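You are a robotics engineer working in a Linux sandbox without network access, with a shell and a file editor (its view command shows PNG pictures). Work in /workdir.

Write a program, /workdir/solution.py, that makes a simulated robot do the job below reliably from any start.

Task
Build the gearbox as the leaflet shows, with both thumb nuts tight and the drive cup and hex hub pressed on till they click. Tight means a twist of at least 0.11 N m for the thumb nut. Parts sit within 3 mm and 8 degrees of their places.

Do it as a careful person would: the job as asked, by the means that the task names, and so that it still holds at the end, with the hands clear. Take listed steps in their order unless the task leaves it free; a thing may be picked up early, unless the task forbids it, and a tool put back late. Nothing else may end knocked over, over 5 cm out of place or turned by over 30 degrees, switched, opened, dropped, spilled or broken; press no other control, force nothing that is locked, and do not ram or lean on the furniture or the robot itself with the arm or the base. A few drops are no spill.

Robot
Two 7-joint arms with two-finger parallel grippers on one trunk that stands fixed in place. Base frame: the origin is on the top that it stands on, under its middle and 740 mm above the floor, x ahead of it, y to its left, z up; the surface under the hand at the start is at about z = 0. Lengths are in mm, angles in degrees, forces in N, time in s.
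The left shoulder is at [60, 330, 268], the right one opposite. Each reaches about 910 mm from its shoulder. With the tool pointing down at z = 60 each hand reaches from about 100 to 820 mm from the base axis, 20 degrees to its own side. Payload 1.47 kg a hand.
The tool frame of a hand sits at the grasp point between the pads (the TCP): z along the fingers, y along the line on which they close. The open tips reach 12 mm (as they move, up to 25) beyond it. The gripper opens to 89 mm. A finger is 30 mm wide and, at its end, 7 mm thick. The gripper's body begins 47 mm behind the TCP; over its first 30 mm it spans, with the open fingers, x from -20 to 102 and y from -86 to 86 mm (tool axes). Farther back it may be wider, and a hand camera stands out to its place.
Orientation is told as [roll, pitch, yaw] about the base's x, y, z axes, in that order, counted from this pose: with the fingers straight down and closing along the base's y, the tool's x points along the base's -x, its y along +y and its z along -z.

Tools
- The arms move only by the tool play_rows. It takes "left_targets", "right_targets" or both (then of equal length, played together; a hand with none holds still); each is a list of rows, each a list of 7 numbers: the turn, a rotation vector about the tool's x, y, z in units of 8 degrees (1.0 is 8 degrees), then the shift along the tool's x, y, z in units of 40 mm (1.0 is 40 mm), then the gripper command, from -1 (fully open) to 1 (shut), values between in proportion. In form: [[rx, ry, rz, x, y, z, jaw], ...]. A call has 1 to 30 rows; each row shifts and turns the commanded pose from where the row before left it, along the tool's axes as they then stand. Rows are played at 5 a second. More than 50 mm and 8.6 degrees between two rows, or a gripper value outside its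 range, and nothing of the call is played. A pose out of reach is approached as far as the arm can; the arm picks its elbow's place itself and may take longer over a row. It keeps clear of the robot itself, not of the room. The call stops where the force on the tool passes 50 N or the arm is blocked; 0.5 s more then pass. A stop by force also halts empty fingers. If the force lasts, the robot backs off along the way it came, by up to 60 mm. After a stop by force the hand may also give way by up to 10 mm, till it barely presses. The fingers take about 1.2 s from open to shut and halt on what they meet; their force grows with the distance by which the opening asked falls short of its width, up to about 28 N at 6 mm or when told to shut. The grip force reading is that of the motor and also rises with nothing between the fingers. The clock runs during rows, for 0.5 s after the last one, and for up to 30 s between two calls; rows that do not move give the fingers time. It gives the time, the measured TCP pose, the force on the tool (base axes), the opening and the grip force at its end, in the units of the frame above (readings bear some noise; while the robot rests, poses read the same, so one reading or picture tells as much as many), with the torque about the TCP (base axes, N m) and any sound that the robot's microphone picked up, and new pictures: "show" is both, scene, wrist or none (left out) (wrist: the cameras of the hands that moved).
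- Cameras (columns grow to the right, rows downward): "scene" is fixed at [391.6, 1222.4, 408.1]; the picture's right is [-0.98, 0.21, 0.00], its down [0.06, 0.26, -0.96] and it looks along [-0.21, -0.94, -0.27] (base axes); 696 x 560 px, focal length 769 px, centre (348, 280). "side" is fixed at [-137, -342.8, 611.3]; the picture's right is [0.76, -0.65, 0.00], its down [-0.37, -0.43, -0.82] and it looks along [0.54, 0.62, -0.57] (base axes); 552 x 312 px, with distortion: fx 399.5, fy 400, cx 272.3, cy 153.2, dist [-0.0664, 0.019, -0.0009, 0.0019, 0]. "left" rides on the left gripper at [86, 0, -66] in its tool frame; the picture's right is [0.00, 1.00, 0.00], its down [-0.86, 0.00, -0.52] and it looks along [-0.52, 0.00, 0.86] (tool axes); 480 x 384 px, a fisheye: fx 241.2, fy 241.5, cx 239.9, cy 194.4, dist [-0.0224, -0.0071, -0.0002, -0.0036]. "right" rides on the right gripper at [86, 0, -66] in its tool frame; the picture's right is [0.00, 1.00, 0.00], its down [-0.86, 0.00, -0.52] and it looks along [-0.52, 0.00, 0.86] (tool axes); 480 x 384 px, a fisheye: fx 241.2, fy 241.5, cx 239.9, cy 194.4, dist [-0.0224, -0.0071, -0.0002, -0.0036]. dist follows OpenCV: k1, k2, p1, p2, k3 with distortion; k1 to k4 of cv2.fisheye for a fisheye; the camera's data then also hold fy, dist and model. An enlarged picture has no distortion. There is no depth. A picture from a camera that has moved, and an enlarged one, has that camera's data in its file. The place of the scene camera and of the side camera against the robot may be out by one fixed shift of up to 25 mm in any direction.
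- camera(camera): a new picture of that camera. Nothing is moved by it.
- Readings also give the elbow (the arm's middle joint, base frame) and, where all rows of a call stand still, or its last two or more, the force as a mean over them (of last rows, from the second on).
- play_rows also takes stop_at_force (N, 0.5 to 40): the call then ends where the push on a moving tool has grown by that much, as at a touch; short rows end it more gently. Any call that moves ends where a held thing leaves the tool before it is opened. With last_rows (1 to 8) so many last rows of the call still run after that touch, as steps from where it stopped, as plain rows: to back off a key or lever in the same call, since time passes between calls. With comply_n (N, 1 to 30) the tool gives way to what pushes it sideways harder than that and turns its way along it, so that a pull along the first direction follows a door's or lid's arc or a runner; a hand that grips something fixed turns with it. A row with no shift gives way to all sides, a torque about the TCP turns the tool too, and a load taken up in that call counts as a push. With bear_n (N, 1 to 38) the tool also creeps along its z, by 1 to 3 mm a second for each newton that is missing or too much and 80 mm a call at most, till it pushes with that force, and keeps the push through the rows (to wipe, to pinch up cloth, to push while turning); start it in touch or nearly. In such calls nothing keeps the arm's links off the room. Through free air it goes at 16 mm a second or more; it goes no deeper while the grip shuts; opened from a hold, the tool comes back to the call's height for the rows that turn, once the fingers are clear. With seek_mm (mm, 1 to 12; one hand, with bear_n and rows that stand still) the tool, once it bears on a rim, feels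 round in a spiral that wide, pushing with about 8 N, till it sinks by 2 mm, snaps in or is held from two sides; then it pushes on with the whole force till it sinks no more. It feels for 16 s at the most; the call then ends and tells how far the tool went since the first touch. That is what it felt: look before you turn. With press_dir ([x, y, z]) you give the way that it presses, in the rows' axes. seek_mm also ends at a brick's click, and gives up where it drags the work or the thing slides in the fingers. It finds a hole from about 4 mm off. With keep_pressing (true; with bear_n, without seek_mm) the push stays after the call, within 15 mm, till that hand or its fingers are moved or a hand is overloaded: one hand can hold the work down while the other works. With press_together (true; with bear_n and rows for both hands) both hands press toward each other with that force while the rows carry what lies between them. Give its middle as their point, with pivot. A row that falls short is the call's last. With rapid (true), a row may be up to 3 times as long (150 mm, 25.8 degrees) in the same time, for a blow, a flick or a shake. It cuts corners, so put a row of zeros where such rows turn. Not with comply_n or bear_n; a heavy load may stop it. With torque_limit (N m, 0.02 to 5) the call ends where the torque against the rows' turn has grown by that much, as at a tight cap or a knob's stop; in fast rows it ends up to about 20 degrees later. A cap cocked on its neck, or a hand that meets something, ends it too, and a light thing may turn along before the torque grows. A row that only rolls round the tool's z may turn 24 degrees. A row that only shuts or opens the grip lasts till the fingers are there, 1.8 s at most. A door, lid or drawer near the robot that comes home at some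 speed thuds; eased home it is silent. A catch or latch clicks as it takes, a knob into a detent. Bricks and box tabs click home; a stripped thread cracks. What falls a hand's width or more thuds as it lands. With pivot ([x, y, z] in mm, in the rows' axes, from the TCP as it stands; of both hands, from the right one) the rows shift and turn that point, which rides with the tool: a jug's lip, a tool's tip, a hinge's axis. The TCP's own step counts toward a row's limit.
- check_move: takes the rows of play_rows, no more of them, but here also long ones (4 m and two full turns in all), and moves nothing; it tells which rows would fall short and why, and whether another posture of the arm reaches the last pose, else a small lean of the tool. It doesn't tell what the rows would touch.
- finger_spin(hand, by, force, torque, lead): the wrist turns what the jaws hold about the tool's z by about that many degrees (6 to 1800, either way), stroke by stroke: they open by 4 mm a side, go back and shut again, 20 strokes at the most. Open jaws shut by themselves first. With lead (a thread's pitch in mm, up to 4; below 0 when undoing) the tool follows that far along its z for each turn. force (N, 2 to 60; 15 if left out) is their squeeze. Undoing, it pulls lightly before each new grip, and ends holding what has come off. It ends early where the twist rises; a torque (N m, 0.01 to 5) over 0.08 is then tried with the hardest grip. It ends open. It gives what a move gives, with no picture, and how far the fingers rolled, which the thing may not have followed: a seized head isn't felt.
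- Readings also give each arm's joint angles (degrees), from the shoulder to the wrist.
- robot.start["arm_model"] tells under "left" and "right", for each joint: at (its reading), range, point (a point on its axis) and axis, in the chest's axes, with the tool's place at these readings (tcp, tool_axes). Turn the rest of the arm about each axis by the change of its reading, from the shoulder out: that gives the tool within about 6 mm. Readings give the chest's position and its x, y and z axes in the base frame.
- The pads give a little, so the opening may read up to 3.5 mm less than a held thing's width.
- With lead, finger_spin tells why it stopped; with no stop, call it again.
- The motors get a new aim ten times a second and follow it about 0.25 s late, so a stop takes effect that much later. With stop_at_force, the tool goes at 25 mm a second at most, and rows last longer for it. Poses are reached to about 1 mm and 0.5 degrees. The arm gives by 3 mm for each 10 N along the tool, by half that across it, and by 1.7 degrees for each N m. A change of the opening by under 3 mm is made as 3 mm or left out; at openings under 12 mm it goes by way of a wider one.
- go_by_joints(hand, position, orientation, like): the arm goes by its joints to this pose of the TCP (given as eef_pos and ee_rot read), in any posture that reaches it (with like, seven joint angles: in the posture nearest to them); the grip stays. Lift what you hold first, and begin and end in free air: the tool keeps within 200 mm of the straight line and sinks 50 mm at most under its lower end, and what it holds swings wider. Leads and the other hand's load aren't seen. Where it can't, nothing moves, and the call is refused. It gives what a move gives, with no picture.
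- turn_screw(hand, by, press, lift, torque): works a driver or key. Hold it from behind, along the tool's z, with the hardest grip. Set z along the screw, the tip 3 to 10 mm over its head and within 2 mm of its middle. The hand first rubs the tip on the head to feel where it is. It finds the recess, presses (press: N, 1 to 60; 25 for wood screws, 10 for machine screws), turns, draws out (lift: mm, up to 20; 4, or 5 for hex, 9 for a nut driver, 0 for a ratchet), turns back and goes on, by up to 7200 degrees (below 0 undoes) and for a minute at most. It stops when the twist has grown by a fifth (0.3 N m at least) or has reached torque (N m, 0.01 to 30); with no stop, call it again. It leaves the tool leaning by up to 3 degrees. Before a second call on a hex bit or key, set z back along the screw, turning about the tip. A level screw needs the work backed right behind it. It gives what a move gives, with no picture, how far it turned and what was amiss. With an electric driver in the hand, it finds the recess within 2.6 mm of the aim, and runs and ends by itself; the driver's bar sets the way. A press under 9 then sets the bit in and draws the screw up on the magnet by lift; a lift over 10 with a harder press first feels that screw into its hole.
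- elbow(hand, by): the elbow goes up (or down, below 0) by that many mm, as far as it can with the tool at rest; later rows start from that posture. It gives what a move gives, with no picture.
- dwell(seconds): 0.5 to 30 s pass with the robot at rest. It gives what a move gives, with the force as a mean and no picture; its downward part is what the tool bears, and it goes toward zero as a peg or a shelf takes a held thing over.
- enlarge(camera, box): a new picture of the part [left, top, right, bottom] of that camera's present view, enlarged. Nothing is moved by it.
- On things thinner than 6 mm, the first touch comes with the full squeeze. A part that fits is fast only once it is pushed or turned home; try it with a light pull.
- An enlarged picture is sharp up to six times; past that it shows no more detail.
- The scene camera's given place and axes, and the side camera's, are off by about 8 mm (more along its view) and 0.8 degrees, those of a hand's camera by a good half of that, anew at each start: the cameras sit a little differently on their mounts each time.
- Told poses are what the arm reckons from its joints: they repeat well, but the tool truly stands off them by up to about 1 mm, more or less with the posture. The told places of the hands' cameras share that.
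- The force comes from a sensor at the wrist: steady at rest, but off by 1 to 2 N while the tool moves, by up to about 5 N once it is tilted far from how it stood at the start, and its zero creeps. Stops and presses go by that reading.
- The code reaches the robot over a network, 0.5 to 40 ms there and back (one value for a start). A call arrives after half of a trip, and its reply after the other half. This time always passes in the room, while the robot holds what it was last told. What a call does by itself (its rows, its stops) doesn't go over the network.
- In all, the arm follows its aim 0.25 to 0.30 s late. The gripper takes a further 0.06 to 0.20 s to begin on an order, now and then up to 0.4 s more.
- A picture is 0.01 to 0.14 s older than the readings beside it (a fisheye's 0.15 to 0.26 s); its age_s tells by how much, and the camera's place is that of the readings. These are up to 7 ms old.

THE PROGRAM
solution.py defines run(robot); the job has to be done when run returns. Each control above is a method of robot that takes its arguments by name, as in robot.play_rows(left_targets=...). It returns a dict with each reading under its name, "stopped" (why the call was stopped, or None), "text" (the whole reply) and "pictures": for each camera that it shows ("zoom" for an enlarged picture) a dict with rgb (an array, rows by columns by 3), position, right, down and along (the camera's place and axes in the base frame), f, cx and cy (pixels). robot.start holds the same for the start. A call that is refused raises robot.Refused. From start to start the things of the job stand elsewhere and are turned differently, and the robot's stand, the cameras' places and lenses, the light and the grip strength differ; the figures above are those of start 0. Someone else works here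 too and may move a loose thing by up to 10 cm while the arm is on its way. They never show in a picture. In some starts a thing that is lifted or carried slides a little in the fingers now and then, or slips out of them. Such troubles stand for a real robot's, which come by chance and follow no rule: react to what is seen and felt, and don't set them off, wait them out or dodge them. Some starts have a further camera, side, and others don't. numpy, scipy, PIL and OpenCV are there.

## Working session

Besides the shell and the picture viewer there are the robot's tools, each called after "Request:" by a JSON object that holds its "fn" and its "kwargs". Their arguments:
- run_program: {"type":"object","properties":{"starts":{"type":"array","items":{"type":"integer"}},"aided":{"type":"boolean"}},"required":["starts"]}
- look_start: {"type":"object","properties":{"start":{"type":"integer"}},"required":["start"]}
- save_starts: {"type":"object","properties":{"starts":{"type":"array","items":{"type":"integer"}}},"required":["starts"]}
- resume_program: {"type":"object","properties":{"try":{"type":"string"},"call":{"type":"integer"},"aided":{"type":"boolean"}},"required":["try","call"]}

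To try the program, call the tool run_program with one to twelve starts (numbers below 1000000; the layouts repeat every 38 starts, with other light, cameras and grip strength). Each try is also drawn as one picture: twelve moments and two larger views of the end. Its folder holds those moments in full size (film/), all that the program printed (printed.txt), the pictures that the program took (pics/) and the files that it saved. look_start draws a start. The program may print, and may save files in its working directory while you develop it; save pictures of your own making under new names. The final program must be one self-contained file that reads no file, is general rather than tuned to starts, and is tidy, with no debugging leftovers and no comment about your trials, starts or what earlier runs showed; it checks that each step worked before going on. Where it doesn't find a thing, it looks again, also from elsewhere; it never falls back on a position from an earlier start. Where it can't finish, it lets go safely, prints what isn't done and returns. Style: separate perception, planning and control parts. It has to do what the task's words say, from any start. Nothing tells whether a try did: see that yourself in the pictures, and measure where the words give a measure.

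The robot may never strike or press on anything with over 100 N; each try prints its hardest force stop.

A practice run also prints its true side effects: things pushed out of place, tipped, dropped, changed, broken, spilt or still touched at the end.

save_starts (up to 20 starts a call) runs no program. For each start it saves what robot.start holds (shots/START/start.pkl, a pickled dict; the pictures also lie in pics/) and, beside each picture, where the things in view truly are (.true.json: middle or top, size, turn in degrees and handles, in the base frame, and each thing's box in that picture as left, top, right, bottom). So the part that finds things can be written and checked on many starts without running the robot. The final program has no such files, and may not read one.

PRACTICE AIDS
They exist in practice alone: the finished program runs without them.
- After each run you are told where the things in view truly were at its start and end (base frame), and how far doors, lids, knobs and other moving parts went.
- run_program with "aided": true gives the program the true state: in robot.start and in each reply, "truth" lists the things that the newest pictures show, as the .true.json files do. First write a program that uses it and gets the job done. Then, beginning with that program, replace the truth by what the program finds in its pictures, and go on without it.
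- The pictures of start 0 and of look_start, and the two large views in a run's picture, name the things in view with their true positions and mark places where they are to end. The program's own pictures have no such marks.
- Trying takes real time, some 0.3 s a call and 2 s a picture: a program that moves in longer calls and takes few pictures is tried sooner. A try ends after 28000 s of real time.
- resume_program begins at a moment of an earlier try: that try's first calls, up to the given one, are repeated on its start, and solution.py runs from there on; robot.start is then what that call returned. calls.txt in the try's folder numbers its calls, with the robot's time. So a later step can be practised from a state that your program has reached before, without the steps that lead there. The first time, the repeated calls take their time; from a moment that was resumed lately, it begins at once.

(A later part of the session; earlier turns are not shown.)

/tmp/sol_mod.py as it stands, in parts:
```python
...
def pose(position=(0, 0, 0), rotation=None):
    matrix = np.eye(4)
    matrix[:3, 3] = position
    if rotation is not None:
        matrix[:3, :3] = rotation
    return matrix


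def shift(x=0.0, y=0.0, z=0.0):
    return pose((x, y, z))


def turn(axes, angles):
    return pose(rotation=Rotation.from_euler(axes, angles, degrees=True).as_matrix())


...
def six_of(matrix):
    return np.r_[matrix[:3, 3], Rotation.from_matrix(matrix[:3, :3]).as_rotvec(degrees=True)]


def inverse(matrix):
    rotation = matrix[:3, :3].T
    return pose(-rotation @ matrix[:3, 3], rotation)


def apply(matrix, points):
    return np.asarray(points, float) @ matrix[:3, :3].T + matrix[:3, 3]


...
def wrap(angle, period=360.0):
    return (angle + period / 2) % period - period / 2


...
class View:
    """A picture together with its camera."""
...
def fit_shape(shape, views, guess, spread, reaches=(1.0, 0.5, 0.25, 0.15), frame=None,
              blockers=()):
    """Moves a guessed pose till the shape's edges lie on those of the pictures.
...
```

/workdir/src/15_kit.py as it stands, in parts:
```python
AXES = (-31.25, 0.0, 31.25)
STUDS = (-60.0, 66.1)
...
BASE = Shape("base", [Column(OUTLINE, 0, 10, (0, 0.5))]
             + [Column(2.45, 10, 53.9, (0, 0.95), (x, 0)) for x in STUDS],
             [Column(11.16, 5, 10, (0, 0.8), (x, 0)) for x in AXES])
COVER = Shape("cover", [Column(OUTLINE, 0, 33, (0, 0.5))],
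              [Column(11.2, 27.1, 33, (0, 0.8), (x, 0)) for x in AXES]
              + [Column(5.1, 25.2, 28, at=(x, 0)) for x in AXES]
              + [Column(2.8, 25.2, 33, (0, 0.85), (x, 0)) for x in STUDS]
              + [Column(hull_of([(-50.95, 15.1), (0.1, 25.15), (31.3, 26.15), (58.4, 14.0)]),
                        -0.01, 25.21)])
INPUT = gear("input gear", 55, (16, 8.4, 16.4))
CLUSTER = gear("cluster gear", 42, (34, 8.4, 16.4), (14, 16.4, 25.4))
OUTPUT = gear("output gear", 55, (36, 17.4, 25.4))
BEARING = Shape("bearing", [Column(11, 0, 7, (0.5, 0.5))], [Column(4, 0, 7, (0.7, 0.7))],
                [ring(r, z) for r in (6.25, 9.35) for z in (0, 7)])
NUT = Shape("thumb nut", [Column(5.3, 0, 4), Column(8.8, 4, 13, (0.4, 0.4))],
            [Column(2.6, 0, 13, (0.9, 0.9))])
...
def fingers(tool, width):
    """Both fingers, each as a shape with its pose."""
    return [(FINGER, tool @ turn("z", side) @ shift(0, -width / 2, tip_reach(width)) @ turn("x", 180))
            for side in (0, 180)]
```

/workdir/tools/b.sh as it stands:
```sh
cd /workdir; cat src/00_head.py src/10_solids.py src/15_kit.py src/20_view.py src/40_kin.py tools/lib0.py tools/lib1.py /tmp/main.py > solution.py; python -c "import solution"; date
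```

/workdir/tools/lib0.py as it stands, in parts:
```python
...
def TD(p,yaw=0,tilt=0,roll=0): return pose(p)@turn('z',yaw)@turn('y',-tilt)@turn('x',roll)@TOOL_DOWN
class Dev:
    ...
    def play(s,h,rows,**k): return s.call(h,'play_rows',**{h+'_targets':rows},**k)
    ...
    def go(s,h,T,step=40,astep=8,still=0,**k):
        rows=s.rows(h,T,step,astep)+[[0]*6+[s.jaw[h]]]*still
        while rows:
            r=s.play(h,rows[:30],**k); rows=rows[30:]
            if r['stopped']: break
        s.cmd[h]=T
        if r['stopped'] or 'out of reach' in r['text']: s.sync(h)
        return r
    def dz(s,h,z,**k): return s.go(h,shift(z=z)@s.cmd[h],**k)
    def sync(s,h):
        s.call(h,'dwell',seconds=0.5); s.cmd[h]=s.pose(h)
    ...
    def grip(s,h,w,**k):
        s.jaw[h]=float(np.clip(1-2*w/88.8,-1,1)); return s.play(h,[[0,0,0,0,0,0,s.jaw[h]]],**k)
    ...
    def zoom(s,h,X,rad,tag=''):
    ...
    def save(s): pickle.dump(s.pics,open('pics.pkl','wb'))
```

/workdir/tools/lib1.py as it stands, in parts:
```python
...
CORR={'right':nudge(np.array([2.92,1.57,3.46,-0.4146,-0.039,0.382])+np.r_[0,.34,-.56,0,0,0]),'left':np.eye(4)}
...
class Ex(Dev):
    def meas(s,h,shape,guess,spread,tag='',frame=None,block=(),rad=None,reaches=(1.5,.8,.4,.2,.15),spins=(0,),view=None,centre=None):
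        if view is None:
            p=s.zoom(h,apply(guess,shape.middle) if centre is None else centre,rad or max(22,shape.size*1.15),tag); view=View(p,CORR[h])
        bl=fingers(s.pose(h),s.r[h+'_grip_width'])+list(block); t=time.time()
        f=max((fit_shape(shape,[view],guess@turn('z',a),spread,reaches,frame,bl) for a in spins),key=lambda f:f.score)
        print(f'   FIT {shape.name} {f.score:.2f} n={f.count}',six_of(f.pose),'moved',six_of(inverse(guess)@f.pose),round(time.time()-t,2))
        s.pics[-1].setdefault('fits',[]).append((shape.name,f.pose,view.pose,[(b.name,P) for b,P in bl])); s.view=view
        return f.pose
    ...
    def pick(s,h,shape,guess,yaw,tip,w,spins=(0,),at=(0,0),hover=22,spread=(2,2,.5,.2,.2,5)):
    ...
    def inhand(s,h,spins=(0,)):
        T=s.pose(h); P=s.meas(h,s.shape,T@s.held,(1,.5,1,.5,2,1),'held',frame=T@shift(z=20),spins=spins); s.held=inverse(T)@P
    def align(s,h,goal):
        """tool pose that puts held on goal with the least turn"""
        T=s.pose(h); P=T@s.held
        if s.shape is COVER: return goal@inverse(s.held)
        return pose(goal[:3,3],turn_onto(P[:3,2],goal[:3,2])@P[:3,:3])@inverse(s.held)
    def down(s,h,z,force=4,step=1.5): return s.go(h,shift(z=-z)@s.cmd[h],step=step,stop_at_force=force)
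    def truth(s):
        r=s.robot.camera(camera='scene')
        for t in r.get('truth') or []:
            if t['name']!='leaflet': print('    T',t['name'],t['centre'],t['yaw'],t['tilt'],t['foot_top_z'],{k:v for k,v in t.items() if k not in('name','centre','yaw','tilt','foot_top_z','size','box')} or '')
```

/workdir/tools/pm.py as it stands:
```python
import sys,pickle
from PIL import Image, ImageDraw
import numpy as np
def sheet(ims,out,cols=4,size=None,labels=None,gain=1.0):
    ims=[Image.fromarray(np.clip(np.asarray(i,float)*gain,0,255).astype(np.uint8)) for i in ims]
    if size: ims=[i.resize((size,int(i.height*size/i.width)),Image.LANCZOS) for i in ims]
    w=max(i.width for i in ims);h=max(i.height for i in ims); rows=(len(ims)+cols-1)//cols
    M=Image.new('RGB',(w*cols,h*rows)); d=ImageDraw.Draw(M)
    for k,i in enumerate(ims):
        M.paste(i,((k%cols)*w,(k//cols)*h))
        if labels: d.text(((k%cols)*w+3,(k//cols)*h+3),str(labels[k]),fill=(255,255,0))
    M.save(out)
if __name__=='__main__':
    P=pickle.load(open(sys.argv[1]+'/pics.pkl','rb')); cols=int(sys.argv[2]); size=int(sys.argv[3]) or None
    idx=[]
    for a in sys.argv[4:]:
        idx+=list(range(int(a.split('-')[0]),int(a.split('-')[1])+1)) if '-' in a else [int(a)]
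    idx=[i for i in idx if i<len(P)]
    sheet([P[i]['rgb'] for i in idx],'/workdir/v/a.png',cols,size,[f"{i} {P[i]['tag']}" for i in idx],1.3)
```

View /workdir/v/a.png

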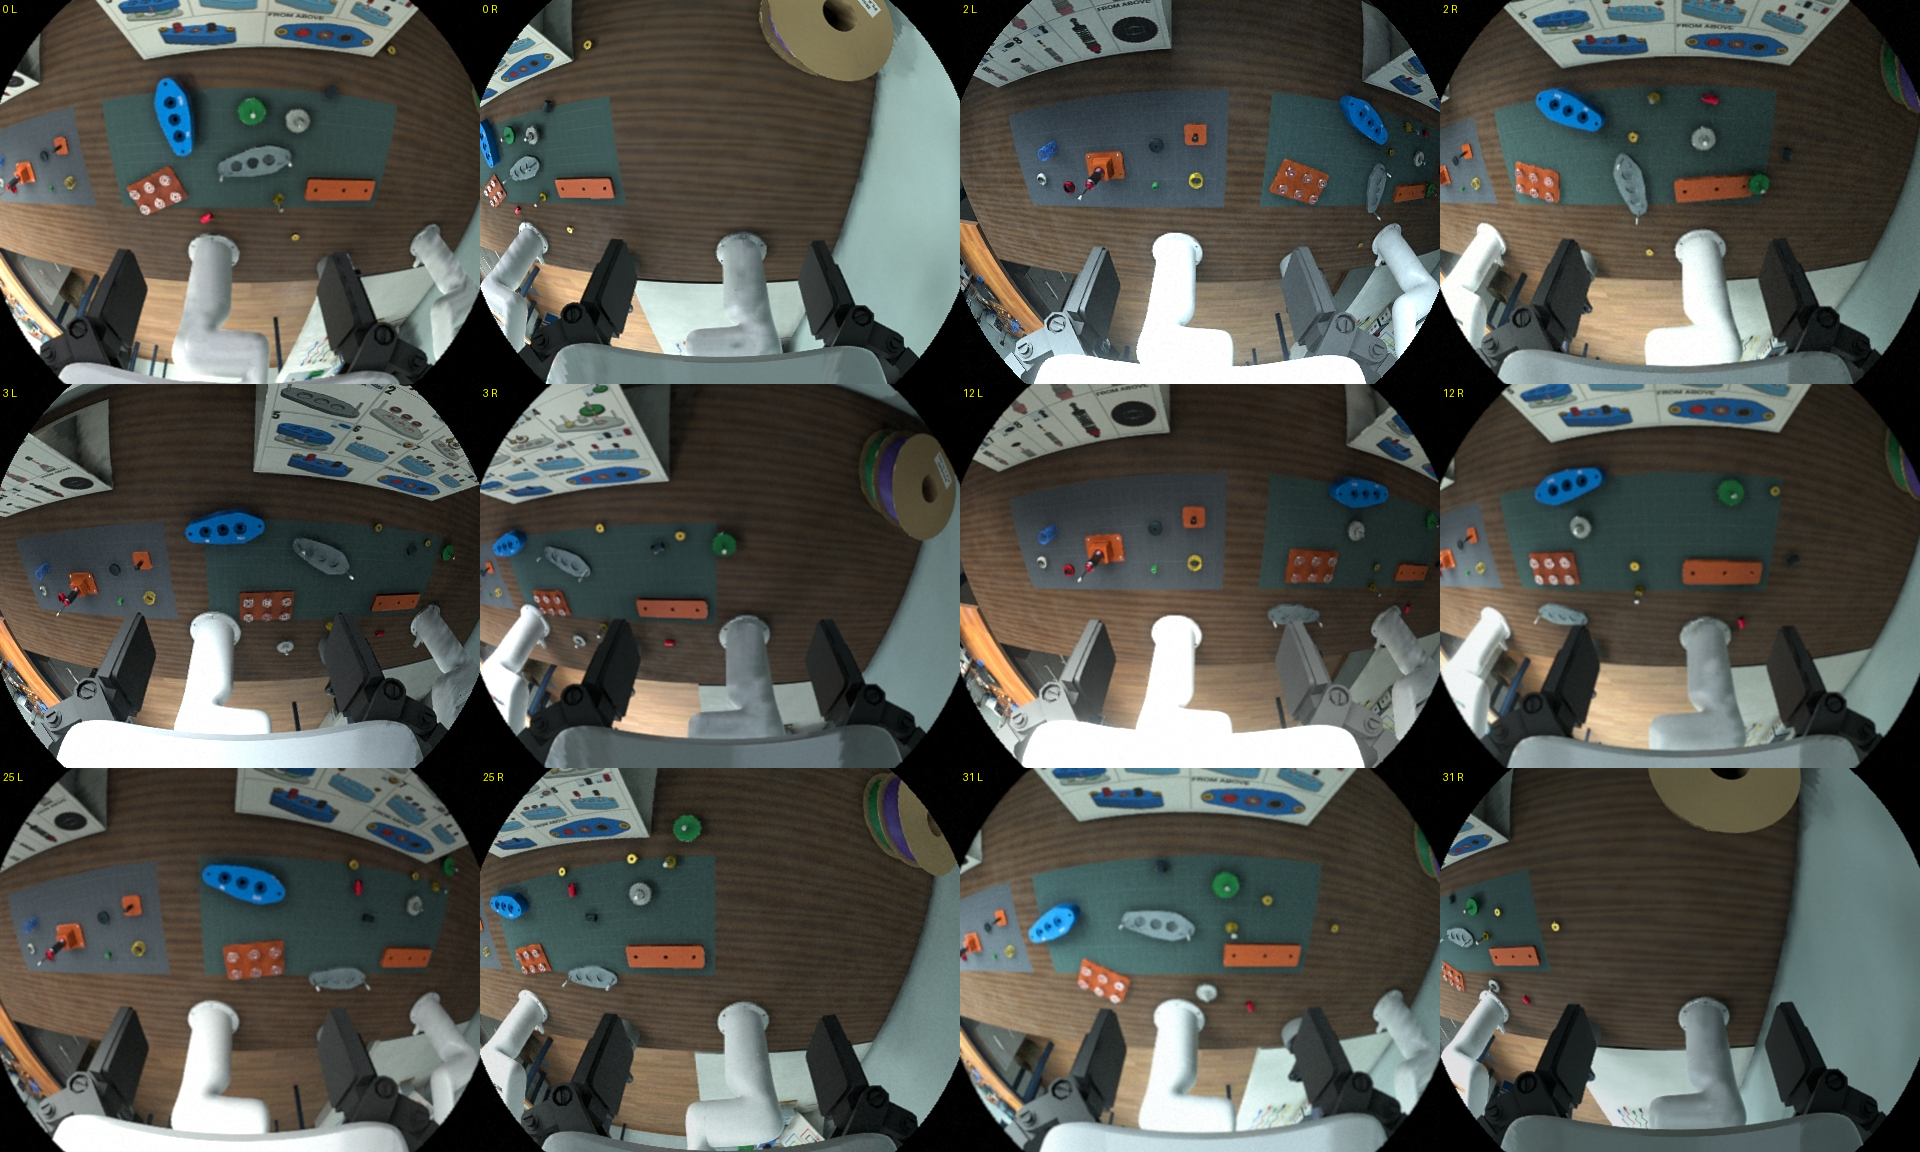

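View /workdir/v/b.png

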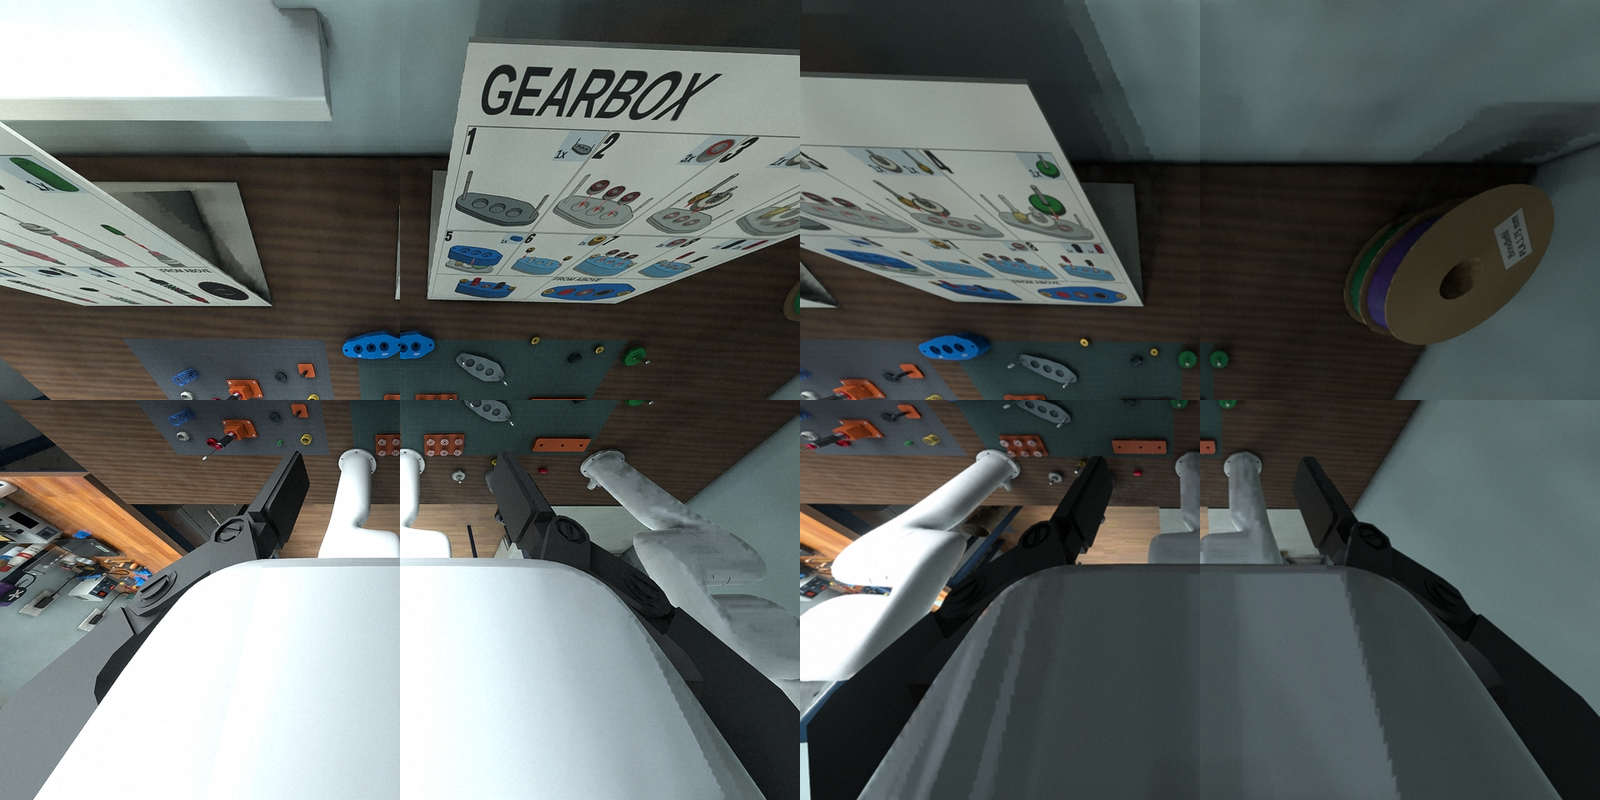

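```bash
cd /workdir
cat > /tmp/main.py <<'EOF'
def run(robot):
    import sys; sys.stdout=open('log.txt','w',buffering=1)
    d=Ex(robot); h='right'
    try: job(d,h)
    finally: d.save()
def T_of(d,name):
    r=d.robot.camera(camera='scene'); return [t for t in r['truth'] if t['name']==name]
def job(d,h):
    B=pose([228,-89.5,0.4])@turn('z',-171); yaw=9+180
    inb=[(BEARING,shift(x,0,5)) for x in AXES]+[(g,shift(x,0,5.5)) for g,x in zip((INPUT,CLUSTER,OUTPUT),AXES)]
    d.dz(h,60)
    for k in range(3):
        t=T_of(d,'gearbox cover')[0]; cy=t['yaw']
        d.pick(h,COVER,pose([*t['centre'][:2],0])@turn('z',cy)@shift(-3.4),cy,16,58,at=(15,0),spread=(2,2,.5,.2,.2,2))
        d.go(h,shift(z=66)@d.align(h,B@shift(z=10)),step=25,still=1)
        if d.r[h+'_grip_width']>50: break
    d.go(h,shift(z=56)@d.align(h,B@shift(z=10)),step=25,still=2)
    d.inhand(h)
    d.zoom(h,apply(B,[-50,0,30]),50,'under')
    B=d.meas(h,BASE,B,(1,1,.5,.2,.2,1),'base',block=[(d.shape,d.pose(h)@d.held)]+[(a,B@b) for a,b in inb],rad=75,centre=apply(B,[-20,0,15]))
    T=d.align(h,B@shift(z=10))
    d.go(h,shift(z=30)@T,step=6,still=2,stop_at_force=4); d.zoom(h,apply(B,[-20,0,50]),70,'mid')
    d.go(h,shift(z=-3)@T,step=2,stop_at_force=5)
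    print('   AT',six_of(inverse(B@shift(z=10))@d.pose(h)@d.held))
    d.zoom(h,apply(B,[-20,0,50]),70,'on')
    d.grip(h,75); d.dz(h,70,step=20,still=1)
    Cv=d.meas(h,COVER,B@shift(z=10),(1,1,.5,.2,.2,1),'cover'); d.truth()
    for k in range(3):
        t=T_of(d,'thumb nut')[0]
        d.pick(h,NUT,pose([*t['centre'][:2],0]),yaw,7,18)
        goal=shift(STUDS[0],0,44)
        d.go(h,shift(z=35)@d.align(h,Cv@shift(z=-10)@goal),step=25,still=1)
        if d.r[h+'_grip_width']>10: break
    d.go(h,shift(z=22)@d.align(h,Cv@shift(z=-10)@goal),step=25,still=2); d.inhand(h)
    Cv=d.meas(h,COVER,Cv,(1,1,.5,.2,.2,1),'cover',rad=45,centre=apply(Cv,[-45,0,33]))
    B=Cv@shift(z=-10)
    T=d.align(h,B@goal); d.go(h,shift(z=13)@T,step=10,still=2)
    d.down(h,14,4,1)
    print('   AT',six_of(inverse(B@goal)@d.pose(h)@d.held)); d.zoom(h,(B@goal)[:3,3],30,'in')
    d.grip(h,24); d.dz(h,25,still=2)
    d.meas(h,COVER,Cv,(1,1,.5,.2,.2,1),'cover',rad=45,centre=apply(Cv,[-45,0,33]))
    d.meas(h,NUT,B@shift(STUDS[0],0,47.5),(.5,.5,1,1,1,.1),'nut')
EOF
sh tools/b.sh
```

```text
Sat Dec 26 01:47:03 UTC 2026
```

Request:
{"fn": "resume_program", "kwargs": {"try": "009_start9", "call": 149, "aided": true}}

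```text
start 9: the program ran to its end; ended at 209 s after 47 calls; force stops 0; side effects: none; picture: runs/012_start9/film.png
truly, at the start (base frame, mm): gearbox base middle [222.0, -91.0, 27.0], turned -171.0 degrees; skate bearing middle [301.0, 124.0, 17.0], turned -73.0 degrees; skate bearing middle [313.0, 84.0, 17.0], turned -73.0 degrees; skate bearing middle [325.0, 44.0, 17.0], turned -73.0 degrees; skate bearing middle [341.0, 136.0, 17.0], turned -73.0 degrees; skate bearing middle [353.0, 96.0, 17.0], turned -73.0 degrees; skate bearing middle [365.0, 56.0, 17.0], turned -73.0 degrees; input gear middle [325.0, -223.0, 28.0], turned -73.0 degrees; cluster gear middle [478.0, -115.0, 21.0], turned -44.0 degrees; output gear middle [389.0, -299.0, 28.0], turned 9.0 degrees; gearbox cover middle [176.0, 76.0, 16.0], turned 126.0 degrees; thumb nut middle [328.0, -327.0, 7.0], turned 175.0 degrees; thumb nut middle [174.0, -298.0, 7.0], turned 23.0 degrees; drive cup middle [380.0, -44.0, 8.0], turned -11.0 degrees; hex hub middle [367.0, -92.0, 8.0], turned 14.0 degrees; leaflet middle [630.0, -69.0, 133.0], turned -90.0 degrees
truly, at the end (base frame, mm): gearbox base middle [225.0, -90.0, 27.0], turned -170.0 degrees; skate bearing middle [301.0, 124.0, 17.0], turned -74.0 degrees; skate bearing middle [259.0, -84.0, 9.0], turned -66.0 degrees; skate bearing middle [341.0, 136.0, 17.0], turned -74.0 degrees; skate bearing middle [353.0, 95.0, 17.0], turned -74.0 degrees; input gear middle [259.0, -84.0, 33.0], turned -73.0 degrees; cluster gear middle [228.0, -89.0, 26.0], turned -43.0 degrees; output gear middle [197.0, -95.0, 33.0], turned 9.0 degrees; gearbox cover middle [225.0, -90.0, 26.0], turned -170.0 degrees; thumb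 nut middle [287.0, -79.0, 54.0], turned 174.0 degrees; thumb nut middle [174.0, -298.0, 7.0], turned 23.0 degrees; drive cup middle [380.0, -44.0, 8.0], turned -11.0 degrees; hex hub middle [367.0, -92.0, 8.0], turned 14.0 degrees; bearing rack middle [333.0, 89.0, 9.0], turned -74.0 degrees; gear rack middle [245.0, -255.0, 6.0], turned -90.0 degrees; leaflet middle [630.0, -69.0, 133.0], turned -90.0 degrees
```

```bash
cd /workdir && grep -v '^    T\|err\|want' runs/012_start9/log.txt | cut -c1-170 | grep -v 'play_r.*q   $'; grep 'T gearbox\|T thumb' runs/012_start9/log.txt; tail -2 runs/012_start9/calls.txt; python tools/pm.py runs/012_start9 5 300 0-30
```

```text
 go_by_ t=165.2 (2.6) r [169.5, 85.3, 109.5] [0.0, 0.0, 125.9] F [0.4, 0.3, 0.2] T [-0.05, 0.04, 0.0] w 72.0 0.0 q [71, 3, 4, 135, 0, 42, 130]  
  pic 0 pick 310.9
   FIT cover 0.66 n=1205 [178.4   73.49   0.22   0.02  -0.01 126.1 ] moved [-0.04 -0.46  0.22 -0.   -0.02  0.1 ] 0.13
  pic 1 held 111.9
   FIT cover 0.71 n=1181 [ 228.26  -89.94   66.81    0.11    0.35 -170.74] moved [-0.18  0.29  0.49 -0.02  0.11  0.06] 0.1
  pic 2 under 493.4
  pic 3 base 383.6
   FIT base 0.12 n=160 [ 227.93  -89.44    0.4     0.      0.   -170.99] moved [ 0.06 -0.07  0.   -0.    0.    0.01] 0.1
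  pic 4 mid 228.9
 play_r t=184.5 (8.2) r [214.0, -91.3, 47.4] [0.2, 0.2, -170.4] F [0.1, 0.2, 0.6] T [-0.07, 0.01, 0.01] w 58.0 27.2 q  STOP:stopped in row 17 (right hand): the force on t
 dwell t=185.5 (3.1) r [213.7, -92.1, 47.6] [0.1, 0.2, -170.4] F [0.29, 0.49, 0.28] T [-0.06, 0.05, 0.0] w 58.0 27.3 q   
   AT [-0.49  0.29  0.61 -0.23  0.09  0.25]
  pic 5 on 111.9
  pic 6 cover 381.5
   FIT cover 0.57 n=1207 [ 228.71  -89.85   10.76    0.02   -0.   -170.67] moved [-0.71  0.53  0.35  0.    0.01  0.32] 0.1
 go_by_ t=191.8 (1.8) r [327.8, -327.0, 109.7] [-0.1, 0.0, -170.9] F [0.0, 0.7, 0.2] T [-0.12, -0.01, 0.0] w 31.6 0.1 q [1, -30, 0, 166, 0, 44, -8]  
  pic 7 pick 1562.8
   FIT thumb nut 0.34 n=136 [ 327.93 -326.66   -0.01   -0.     -0.      0.  ] moved [-0.07  0.34 -0.01 -0.   -0.    0.  ] 0.01
  pic 8 held 1267.7
   FIT thumb nut 0.57 n=134 [287.49 -80.16  66.     0.09  -0.61  -0.  ] moved [-0.24 -0.   -0.1   0.09 -0.61 -0.  ] 0.01
  pic 9 cover 750.0
   FIT cover 0.41 n=851 [ 228.56  -89.56   10.38    0.08    0.03 -170.54] moved [ 0.09 -0.32 -0.38 -0.02  0.04  0.13] 0.12
 play_r t=205.7 (4.0) r [287.8, -79.8, 83.9] [-0.2, -0.5, -170.9] F [-0.1, 0.2, 0.3] T [-0.02, 0.0, 0.01] w 17.2 28.3 q  STOP:stopped in row 7 (right hand): the force on 
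 dwell t=206.7 (2.9) r [287.8, -79.8, 83.9] [-0.2, -0.5, -170.9] F [-0.16, 0.27, 0.3] T [-0.02, 0.0, 0.01] w 17.2 27.7 q   
   AT [  0.34   0.13   7.66   0.08   0.27 170.54]
  pic 10 in 1015.9
  pic 11 cover 810.9
   FIT cover 0.53 n=916 [ 228.09  -89.72   10.09    0.01    0.04 -170.7 ] moved [ 0.49  0.08 -0.28 -0.01 -0.05 -0.16] 0.13
  pic 12 nut 1568.4
   FIT thumb nut 0.40 n=139 [ 287.68  -79.57   48.01    0.18    0.02 -170.54] moved [ 0.01 -0.14  0.07  0.01  0.07  0.  ] 0.01
    T gearbox base [225.0, -90.0, 27.0] -170.0 0 [0.0, 54.0] 
    T gearbox cover [225.0, -90.0, 26.0] -170.0 0 [10.0, 43.0] 
    T thumb nut [328.0, -327.0, 7.0] 175.0 0 [0.0, 13.0] 
    T thumb nut [174.0, -298.0, 7.0] 23.0 0 [0.0, 13.0] 
   FIT thumb nut 0.34 n=136 [ 327.93 -326.66   -0.01   -0.     -0.      0.  ] moved [-0.07  0.34 -0.01 -0.   -0.    0.  ] 0.01
   FIT thumb nut 0.57 n=134 [287.49 -80.16  66.     0.09  -0.61  -0.  ] moved [-0.24 -0.   -0.1   0.09 -0.61 -0.  ] 0.01
   FIT thumb nut 0.40 n=139 [ 287.68  -79.57   48.01    0.18    0.02 -170.54] moved [ 0.01 -0.14  0.07  0.01  0.07  0.  ] 0.01
195 208.8 s enlarge
196 208.9 s enlarge
```

View /workdir/v/a.png

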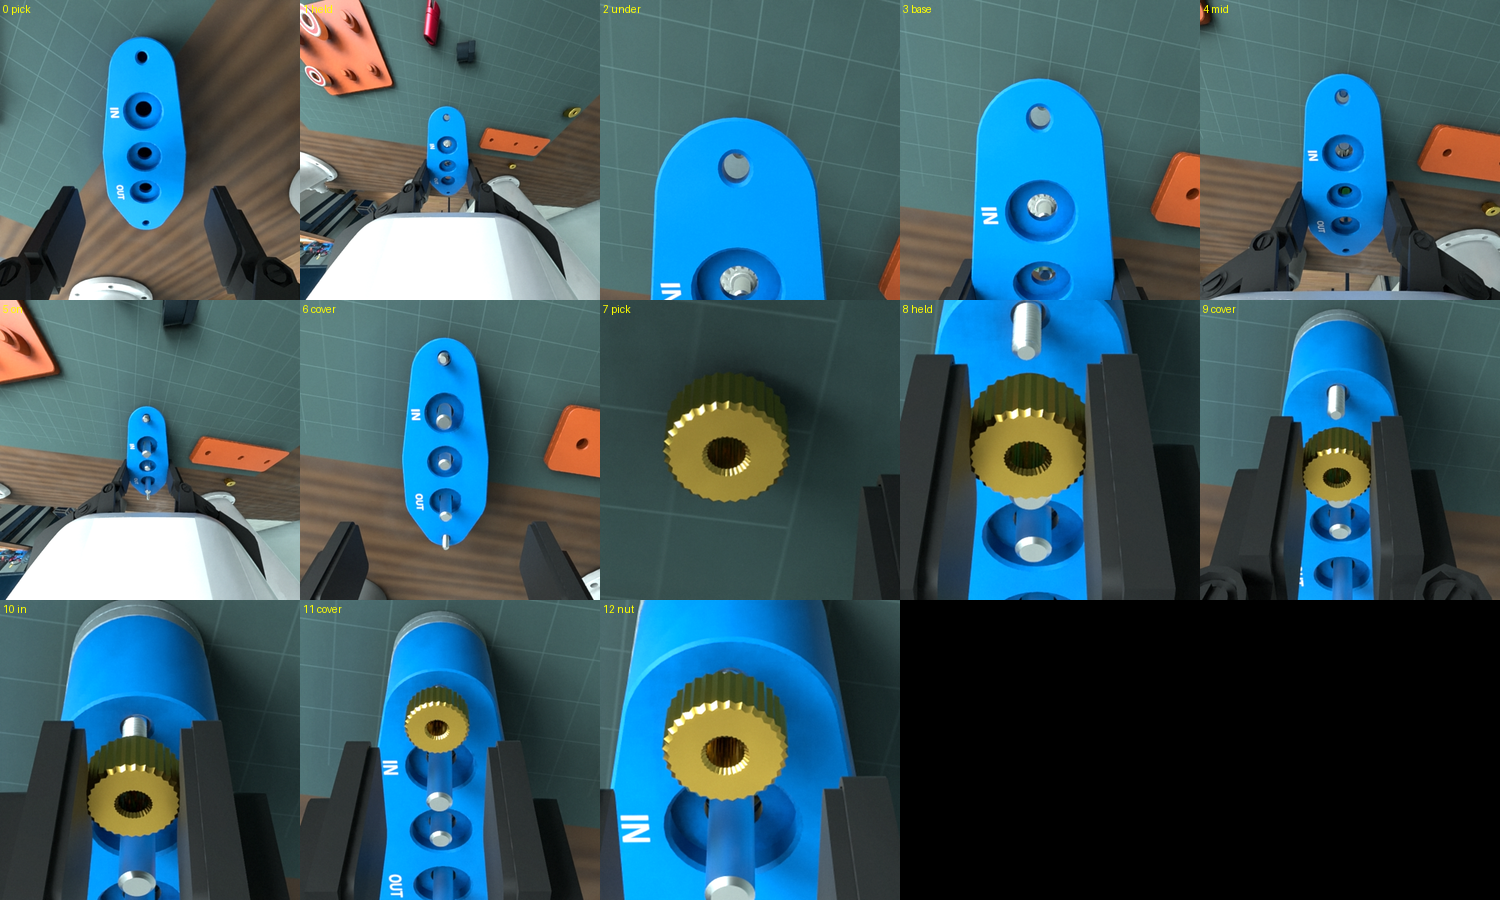

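```bash
cd /workdir && cat > /tmp/main.py <<'EOF'
def run(robot):
    import sys; sys.stdout=open('log.txt','w',buffering=1)
    d=Ex(robot); h='right'
    try: job(d,h)
    finally: d.save()
def job(d,h):
    Cv=pose([228.1,-89.7,10.1])@turn('z',-170.7); z=47.6
    for k,bear in enumerate((0,0,10,10,15,15,15,15,15)):
        c=apply(Cv,[STUDS[0],0,0]); y0=370
        T=TD([*c[:2],max(z+8,51.5)+24.9],y0)
        d.go(h,shift(z=14)@TD([*c[:2],T[2,3]],189),astep=8)
        d.play(h,[[0,0,-181/8/8,0,0,0,d.jaw[h]]]*8); d.cmd[h]=shift(z=14)@T
        d.go(h,T,step=5,still=1)
        d.grip(h,0); z0=d.pose(h)[2,3]; print('STROKE',k,bear)
        kw=dict(bear_n=bear) if bear else {}
        r=d.play(h,[[0,0,22.5/8,0,0,.05/40,1]]*13,torque_limit=.13,**kw)
        d.sync(h); yaw=d.r[h+'_ee_rot'][2]; turned=(y0-yaw)%360; z-=turned*.8/360; print('   turned',turned,'z',z)
        d.grip(h,25); d.dz(h,20)
        back=wrap(yaw-189); n=int(abs(back)/22)+1; d.play(h,[[0,0,back/n/8,0,0,0,d.jaw[h]]]*n+[[0]*6+[d.jaw[h]]]); d.cmd[h]=d.cmd[h]@turn('z',back)
        best=None
        p=d.zoom(h,apply(Cv,[-40,0,33]),55,'c'); v=View(p,CORR[h]); c=apply(Cv,[STUDS[0],0,0])
        Cv=max((fit_shape(COVER,[v],Cv@shift(-60)@turn('z',a)@shift(60),(1,1,.5,.2,.2,2),(3,1.5,.8,.4,.2),None,fingers(d.pose(h),25)) for a in range(-48,9,6)),key=lambda f:f.score); print('COVER',round(Cv.score,2),six_of(Cv.pose)); Cv=Cv.pose
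        d.meas(h,NUT,Cv@shift(STUDS[0],0,z-10),(.3,.3,1,.3,.3,.1),'nut',view=v)
        if r['stopped'] and z<44: break
    d.truth()
EOF
sh tools/b.sh
```

```text
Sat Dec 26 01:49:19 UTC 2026
```

Request:
{"fn": "resume_program", "kwargs": {"try": "012_start9", "call": 196, "aided": true}}

```text
start 9: the program ran to its end; ended at 333 s after 81 calls; force stops 0; side effects: none; picture: runs/013_start9/film.png
truly, at the start (base frame, mm): gearbox base middle [222.0, -91.0, 27.0], turned -171.0 degrees; skate bearing middle [301.0, 124.0, 17.0], turned -73.0 degrees; skate bearing middle [313.0, 84.0, 17.0], turned -73.0 degrees; skate bearing middle [325.0, 44.0, 17.0], turned -73.0 degrees; skate bearing middle [341.0, 136.0, 17.0], turned -73.0 degrees; skate bearing middle [353.0, 96.0, 17.0], turned -73.0 degrees; skate bearing middle [365.0, 56.0, 17.0], turned -73.0 degrees; input gear middle [325.0, -223.0, 28.0], turned -73.0 degrees; cluster gear middle [478.0, -115.0, 21.0], turned -44.0 degrees; output gear middle [389.0, -299.0, 28.0], turned 9.0 degrees; gearbox cover middle [176.0, 76.0, 16.0], turned 126.0 degrees; thumb nut middle [328.0, -327.0, 7.0], turned 175.0 degrees; thumb nut middle [174.0, -298.0, 7.0], turned 23.0 degrees; drive cup middle [380.0, -44.0, 8.0], turned -11.0 degrees; hex hub middle [367.0, -92.0, 8.0], turned 14.0 degrees; leaflet middle [630.0, -69.0, 133.0], turned -90.0 degrees
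truly, at the end (base frame, mm): gearbox base middle [344.0, -44.0, 27.0], turned 25.0 degrees; skate bearing middle [323.0, 115.0, 17.0], turned -47.0 degrees; skate bearing middle [313.0, -58.0, 9.0], turned 128.0 degrees; skate bearing middle [353.0, 143.0, 17.0], turned -46.0 degrees; skate bearing middle [381.0, 113.0, 17.0], turned -48.0 degrees; input gear middle [313.0, -58.0, 33.0], turned 112.0 degrees; cluster gear middle [341.0, -45.0, 26.0], turned 153.0 degrees; output gear middle [370.0, -31.0, 33.0], turned -154.0 degrees; gearbox cover middle [344.0, -43.0, 26.0], turned 25.0 degrees; thumb nut middle [287.0, -71.0, 49.0], turned 1.0 degrees; thumb nut middle [174.0, -298.0, 7.0], turned 23.0 degrees; drive cup middle [388.0, -88.0, 8.0], turned 92.0 degrees; hex hub middle [367.0, -94.0, 8.0], turned 8.0 degrees; gear rack middle [245.0, -255.0, 6.0], turned -90.0 degrees; bearing rack middle [367.0, 99.0, 9.0], turned -47.0 degrees; leaflet middle [630.0, -69.0, 133.0], turned -90.0 degrees
```

```bash
cd /workdir && grep -A3 'STROKE\|COVER' runs/013_start9/log.txt | cut -c1-290 | grep -v '^--' | sed 's/the commanded pose.*//' | awk '/COVER/{print;getline;print;getline;getline;next}1' ; grep 'T gearbox\|T thumb' runs/013_start9/log.txt; tail -2 runs/013_start9/calls.txt
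```

```text
STROKE 0 0
 play_r t=217.8 (15.5) r [287.5, -80.2, 79.8] [-0.1, 0.0, 77.1] F [1.2, -0.1, 2.6] T [-0.05, -0.04, 0.02] w 17.6 27.7 q   
 dwell t=218.8 (3.1) r [287.4, -80.2, 79.8] [-0.1, 0.0, 77.2] F [1.13, -0.16, 2.75] T [-0.04, -0.04, 0.01] w 17.6 28.2 q   
   turned 292.8 z 46.949333333333335
COVER 0.5 [ 227.79  -89.1    10.01   -0.04   -0.02 -172.11]
   FIT thumb nut 0.55 n=149 [ 287.22  -80.68   46.84   -0.02   -0.03 -172.11] moved [-0.   -0.17 -0.08  0.01  0.01 -0.  ] 0.01
STROKE 1 0
 play_r t=232.5 (19.3) r [287.2, -81.6, 78.1] [0.1, 0.2, 77.7] F [-0.7, 0.5, 0.9] T [-0.07, -0.06, 0.02] w 17.6 28.0 q   
 dwell t=233.5 (4.4) r [287.2, -81.6, 78.1] [0.1, 0.2, 77.8] F [-0.61, 0.53, 0.89] T [-0.09, -0.05, -0.01] w 17.6 28.1 q   
   turned 292.2 z 46.300000000000004
COVER 0.49 [ 227.32  -86.98   10.1    -0.09   -0.05 -174.83]
   FIT thumb nut 0.54 n=146 [ 287.09  -81.39   46.26   -0.07   -0.06 -174.83] moved [ 0.01 -0.17 -0.08  0.    0.01 -0.  ] 0.01
STROKE 2 10
 play_r t=247.7 (18.3) r [288.3, -80.2, 77.8] [-0.1, -0.3, 77.6] F [-0.8, 0.0, 8.7] T [-0.02, 0.03, 0.0] w 18.0 27.6 q   
 dwell t=248.7 (4.3) r [288.4, -80.2, 77.8] [-0.1, -0.3, 77.6] F [-0.81, 0.22, 8.75] T [-0.07, 0.02, -0.01] w 18.0 27.6 q   
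   turned 292.4 z 45.650222222222226
COVER 0.49 [ 228.23  -86.09    9.98   -0.15   -0.08 -174.86]
   FIT thumb nut 0.57 n=149 [ 288.03  -80.51   45.45   -0.13   -0.08 -174.86] moved [ 0.01 -0.18 -0.07  0.    0.01 -0.  ] 0.01
STROKE 3 10
 play_r t=263.2 (22.1) r [287.3, -81.1, 73.3] [0.1, 0.1, 77.2] F [-2.3, -0.8, 10.0] T [-0.14, -0.01, 0.02] w 18.0 27.9 q   
 dwell t=264.2 (8.2) r [287.4, -81.0, 73.3] [0.1, 0.0, 77.2] F [-2.13, -0.82, 9.99] T [-0.12, -0.03, 0.02] w 18.0 27.8 q   
   turned 292.8 z 44.99955555555556
COVER 0.5 [ 227.3   -85.17    9.94   -0.07   -0.06 -174.92]
   FIT thumb nut 0.63 n=153 [ 287.13  -79.87   44.5    -0.05   -0.06 -174.92] moved [-0.04  0.04 -0.39 -0.    0.02 -0.  ] 0.01
STROKE 4 15
 play_r t=278.9 (24.6) r [287.5, -79.6, 73.1] [-0.1, 0.1, 77.6] F [-1.1, -1.2, 13.1] T [-0.09, -0.07, 0.02] w 17.2 27.8 q   
 dwell t=279.9 (6.8) r [287.6, -79.5, 73.0] [0.0, 0.1, 77.7] F [-2.4, -1.15, 13.94] T [-0.1, -0.02, 0.02] w 17.2 28.1 q   
   turned 292.3 z 44.35
COVER 0.49 [ 227.45  -83.17   10.05   -0.16   -0.13 -175.12]
   FIT thumb nut 0.65 n=153 [ 287.35  -78.05   43.8    -0.13   -0.13 -175.12] moved [-0.05  0.04 -0.48  0.    0.02 -0.  ] 0.01
STROKE 5 15
 play_r t=294.6 (20.7) r [287.1, -78.2, 69.0] [-0.3, -0.3, 77.3] F [-0.8, -1.7, 13.6] T [-0.13, 0.05, 0.02] w 17.6 27.6 q   
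 dwell t=295.6 (5.0) r [287.2, -78.1, 69.0] [-0.3, -0.3, 77.3] F [-0.9, -1.51, 13.67] T [-0.13, 0.04, 0.0] w 17.6 28.5 q   
   turned 292.7 z 43.699555555555555
COVER 0.49 [ 226.27  -81.78    9.99   -0.05   -0.16 -175.14]
   FIT thumb nut 0.65 n=155 [ 286.11  -76.66   43.24   -0.02   -0.16 -175.14] moved [-0.04  0.04 -0.4   0.    0.02 -0.  ] 0.01
STROKE 6 15
 play_r t=310.0 (21.4) r [286.5, -76.4, 68.3] [-0.1, 0.2, 77.4] F [-1.8, -3.3, 16.3] T [-0.04, 0.03, 0.04] w 17.6 28.1 q   
 dwell t=311.0 (4.8) r [286.7, -76.2, 68.3] [-0.1, 0.2, 77.4] F [-1.61, -2.91, 15.76] T [-0.02, 0.03, 0.04] w 17.6 28.1 q   
   turned 292.6 z 43.04933333333333
COVER 0.51 [ 226.    -80.23    9.86   -0.06   -0.2  -174.62]
   FIT thumb nut 0.69 n=155 [ 285.81  -74.5    42.42   -0.03   -0.19 -174.62] moved [-0.06 -0.03 -0.44 -0.    0.02 -0.  ] 0.01
STROKE 7 15
 play_r t=327.1 (45.1) r [286.6, -73.0, 68.0] [-0.4, -0.3, 77.8] F [-0.5, -0.3, 1.1] T [-0.09, -0.02, -0.01] w 17.2 28.2 q  STOP:stopped in row 13 (right hand): the torque grew by the amount asked; 
 dwell t=328.1 (4.1) r [286.8, -72.8, 68.0] [-0.4, -0.3, 77.8] F [-0.57, -0.37, 1.09] T [-0.12, 0.01, -0.01] w 17.2 27.4 q   
   turned 292.2 z 42.4
COVER 0.11 [ 225.96  -80.32    9.93   -0.1    -0.2  -176.04]
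   FIT thumb nut 0.15 n=152 [ 285.83  -76.11   42.38   -0.09   -0.2  -176.04] moved [ 0.02  0.    0.12 -0.    0.   -0.  ] 0.01
   FIT thumb nut 0.55 n=149 [ 287.22  -80.68   46.84   -0.02   -0.03 -172.11] moved [-0.   -0.17 -0.08  0.01  0.01 -0.  ] 0.01
   FIT thumb nut 0.54 n=146 [ 287.09  -81.39   46.26   -0.07   -0.06 -174.83] moved [ 0.01 -0.17 -0.08  0.    0.01 -0.  ] 0.01
   FIT thumb nut 0.57 n=149 [ 288.03  -80.51   45.45   -0.13   -0.08 -174.86] moved [ 0.01 -0.18 -0.07  0.    0.01 -0.  ] 0.01
   FIT thumb nut 0.63 n=153 [ 287.13  -79.87   44.5    -0.05   -0.06 -174.92] moved [-0.04  0.04 -0.39 -0.    0.02 -0.  ] 0.01
   FIT thumb nut 0.65 n=153 [ 287.35  -78.05   43.8    -0.13   -0.13 -175.12] moved [-0.05  0.04 -0.48  0.    0.02 -0.  ] 0.01
   FIT thumb nut 0.65 n=155 [ 286.11  -76.66   43.24   -0.02   -0.16 -175.14] moved [-0.04  0.04 -0.4   0.    0.02 -0.  ] 0.01
   FIT thumb nut 0.69 n=155 [ 285.81  -74.5    42.42   -0.03   -0.19 -174.62] moved [-0.06 -0.03 -0.44 -0.    0.02 -0.  ] 0.01
   FIT thumb nut 0.15 n=152 [ 285.83  -76.11   42.38   -0.09   -0.2  -176.04] moved [ 0.02  0.    0.12 -0.    0.   -0.  ] 0.01
    T gearbox base [344.0, -44.0, 27.0] 25.0 0 [0.0, 54.0] 
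    T gearbox cover [344.0, -43.0, 26.0] 25.0 0 [10.0, 43.0] 
    T thumb nut [287.0, -71.0, 49.0] 1.0 0 [43.0, 56.0] 
    T thumb nut [174.0, -298.0, 7.0] 23.0 0 [0.0, 13.0] 
276 332.0 s enlarge
277 333.3 s camera
```

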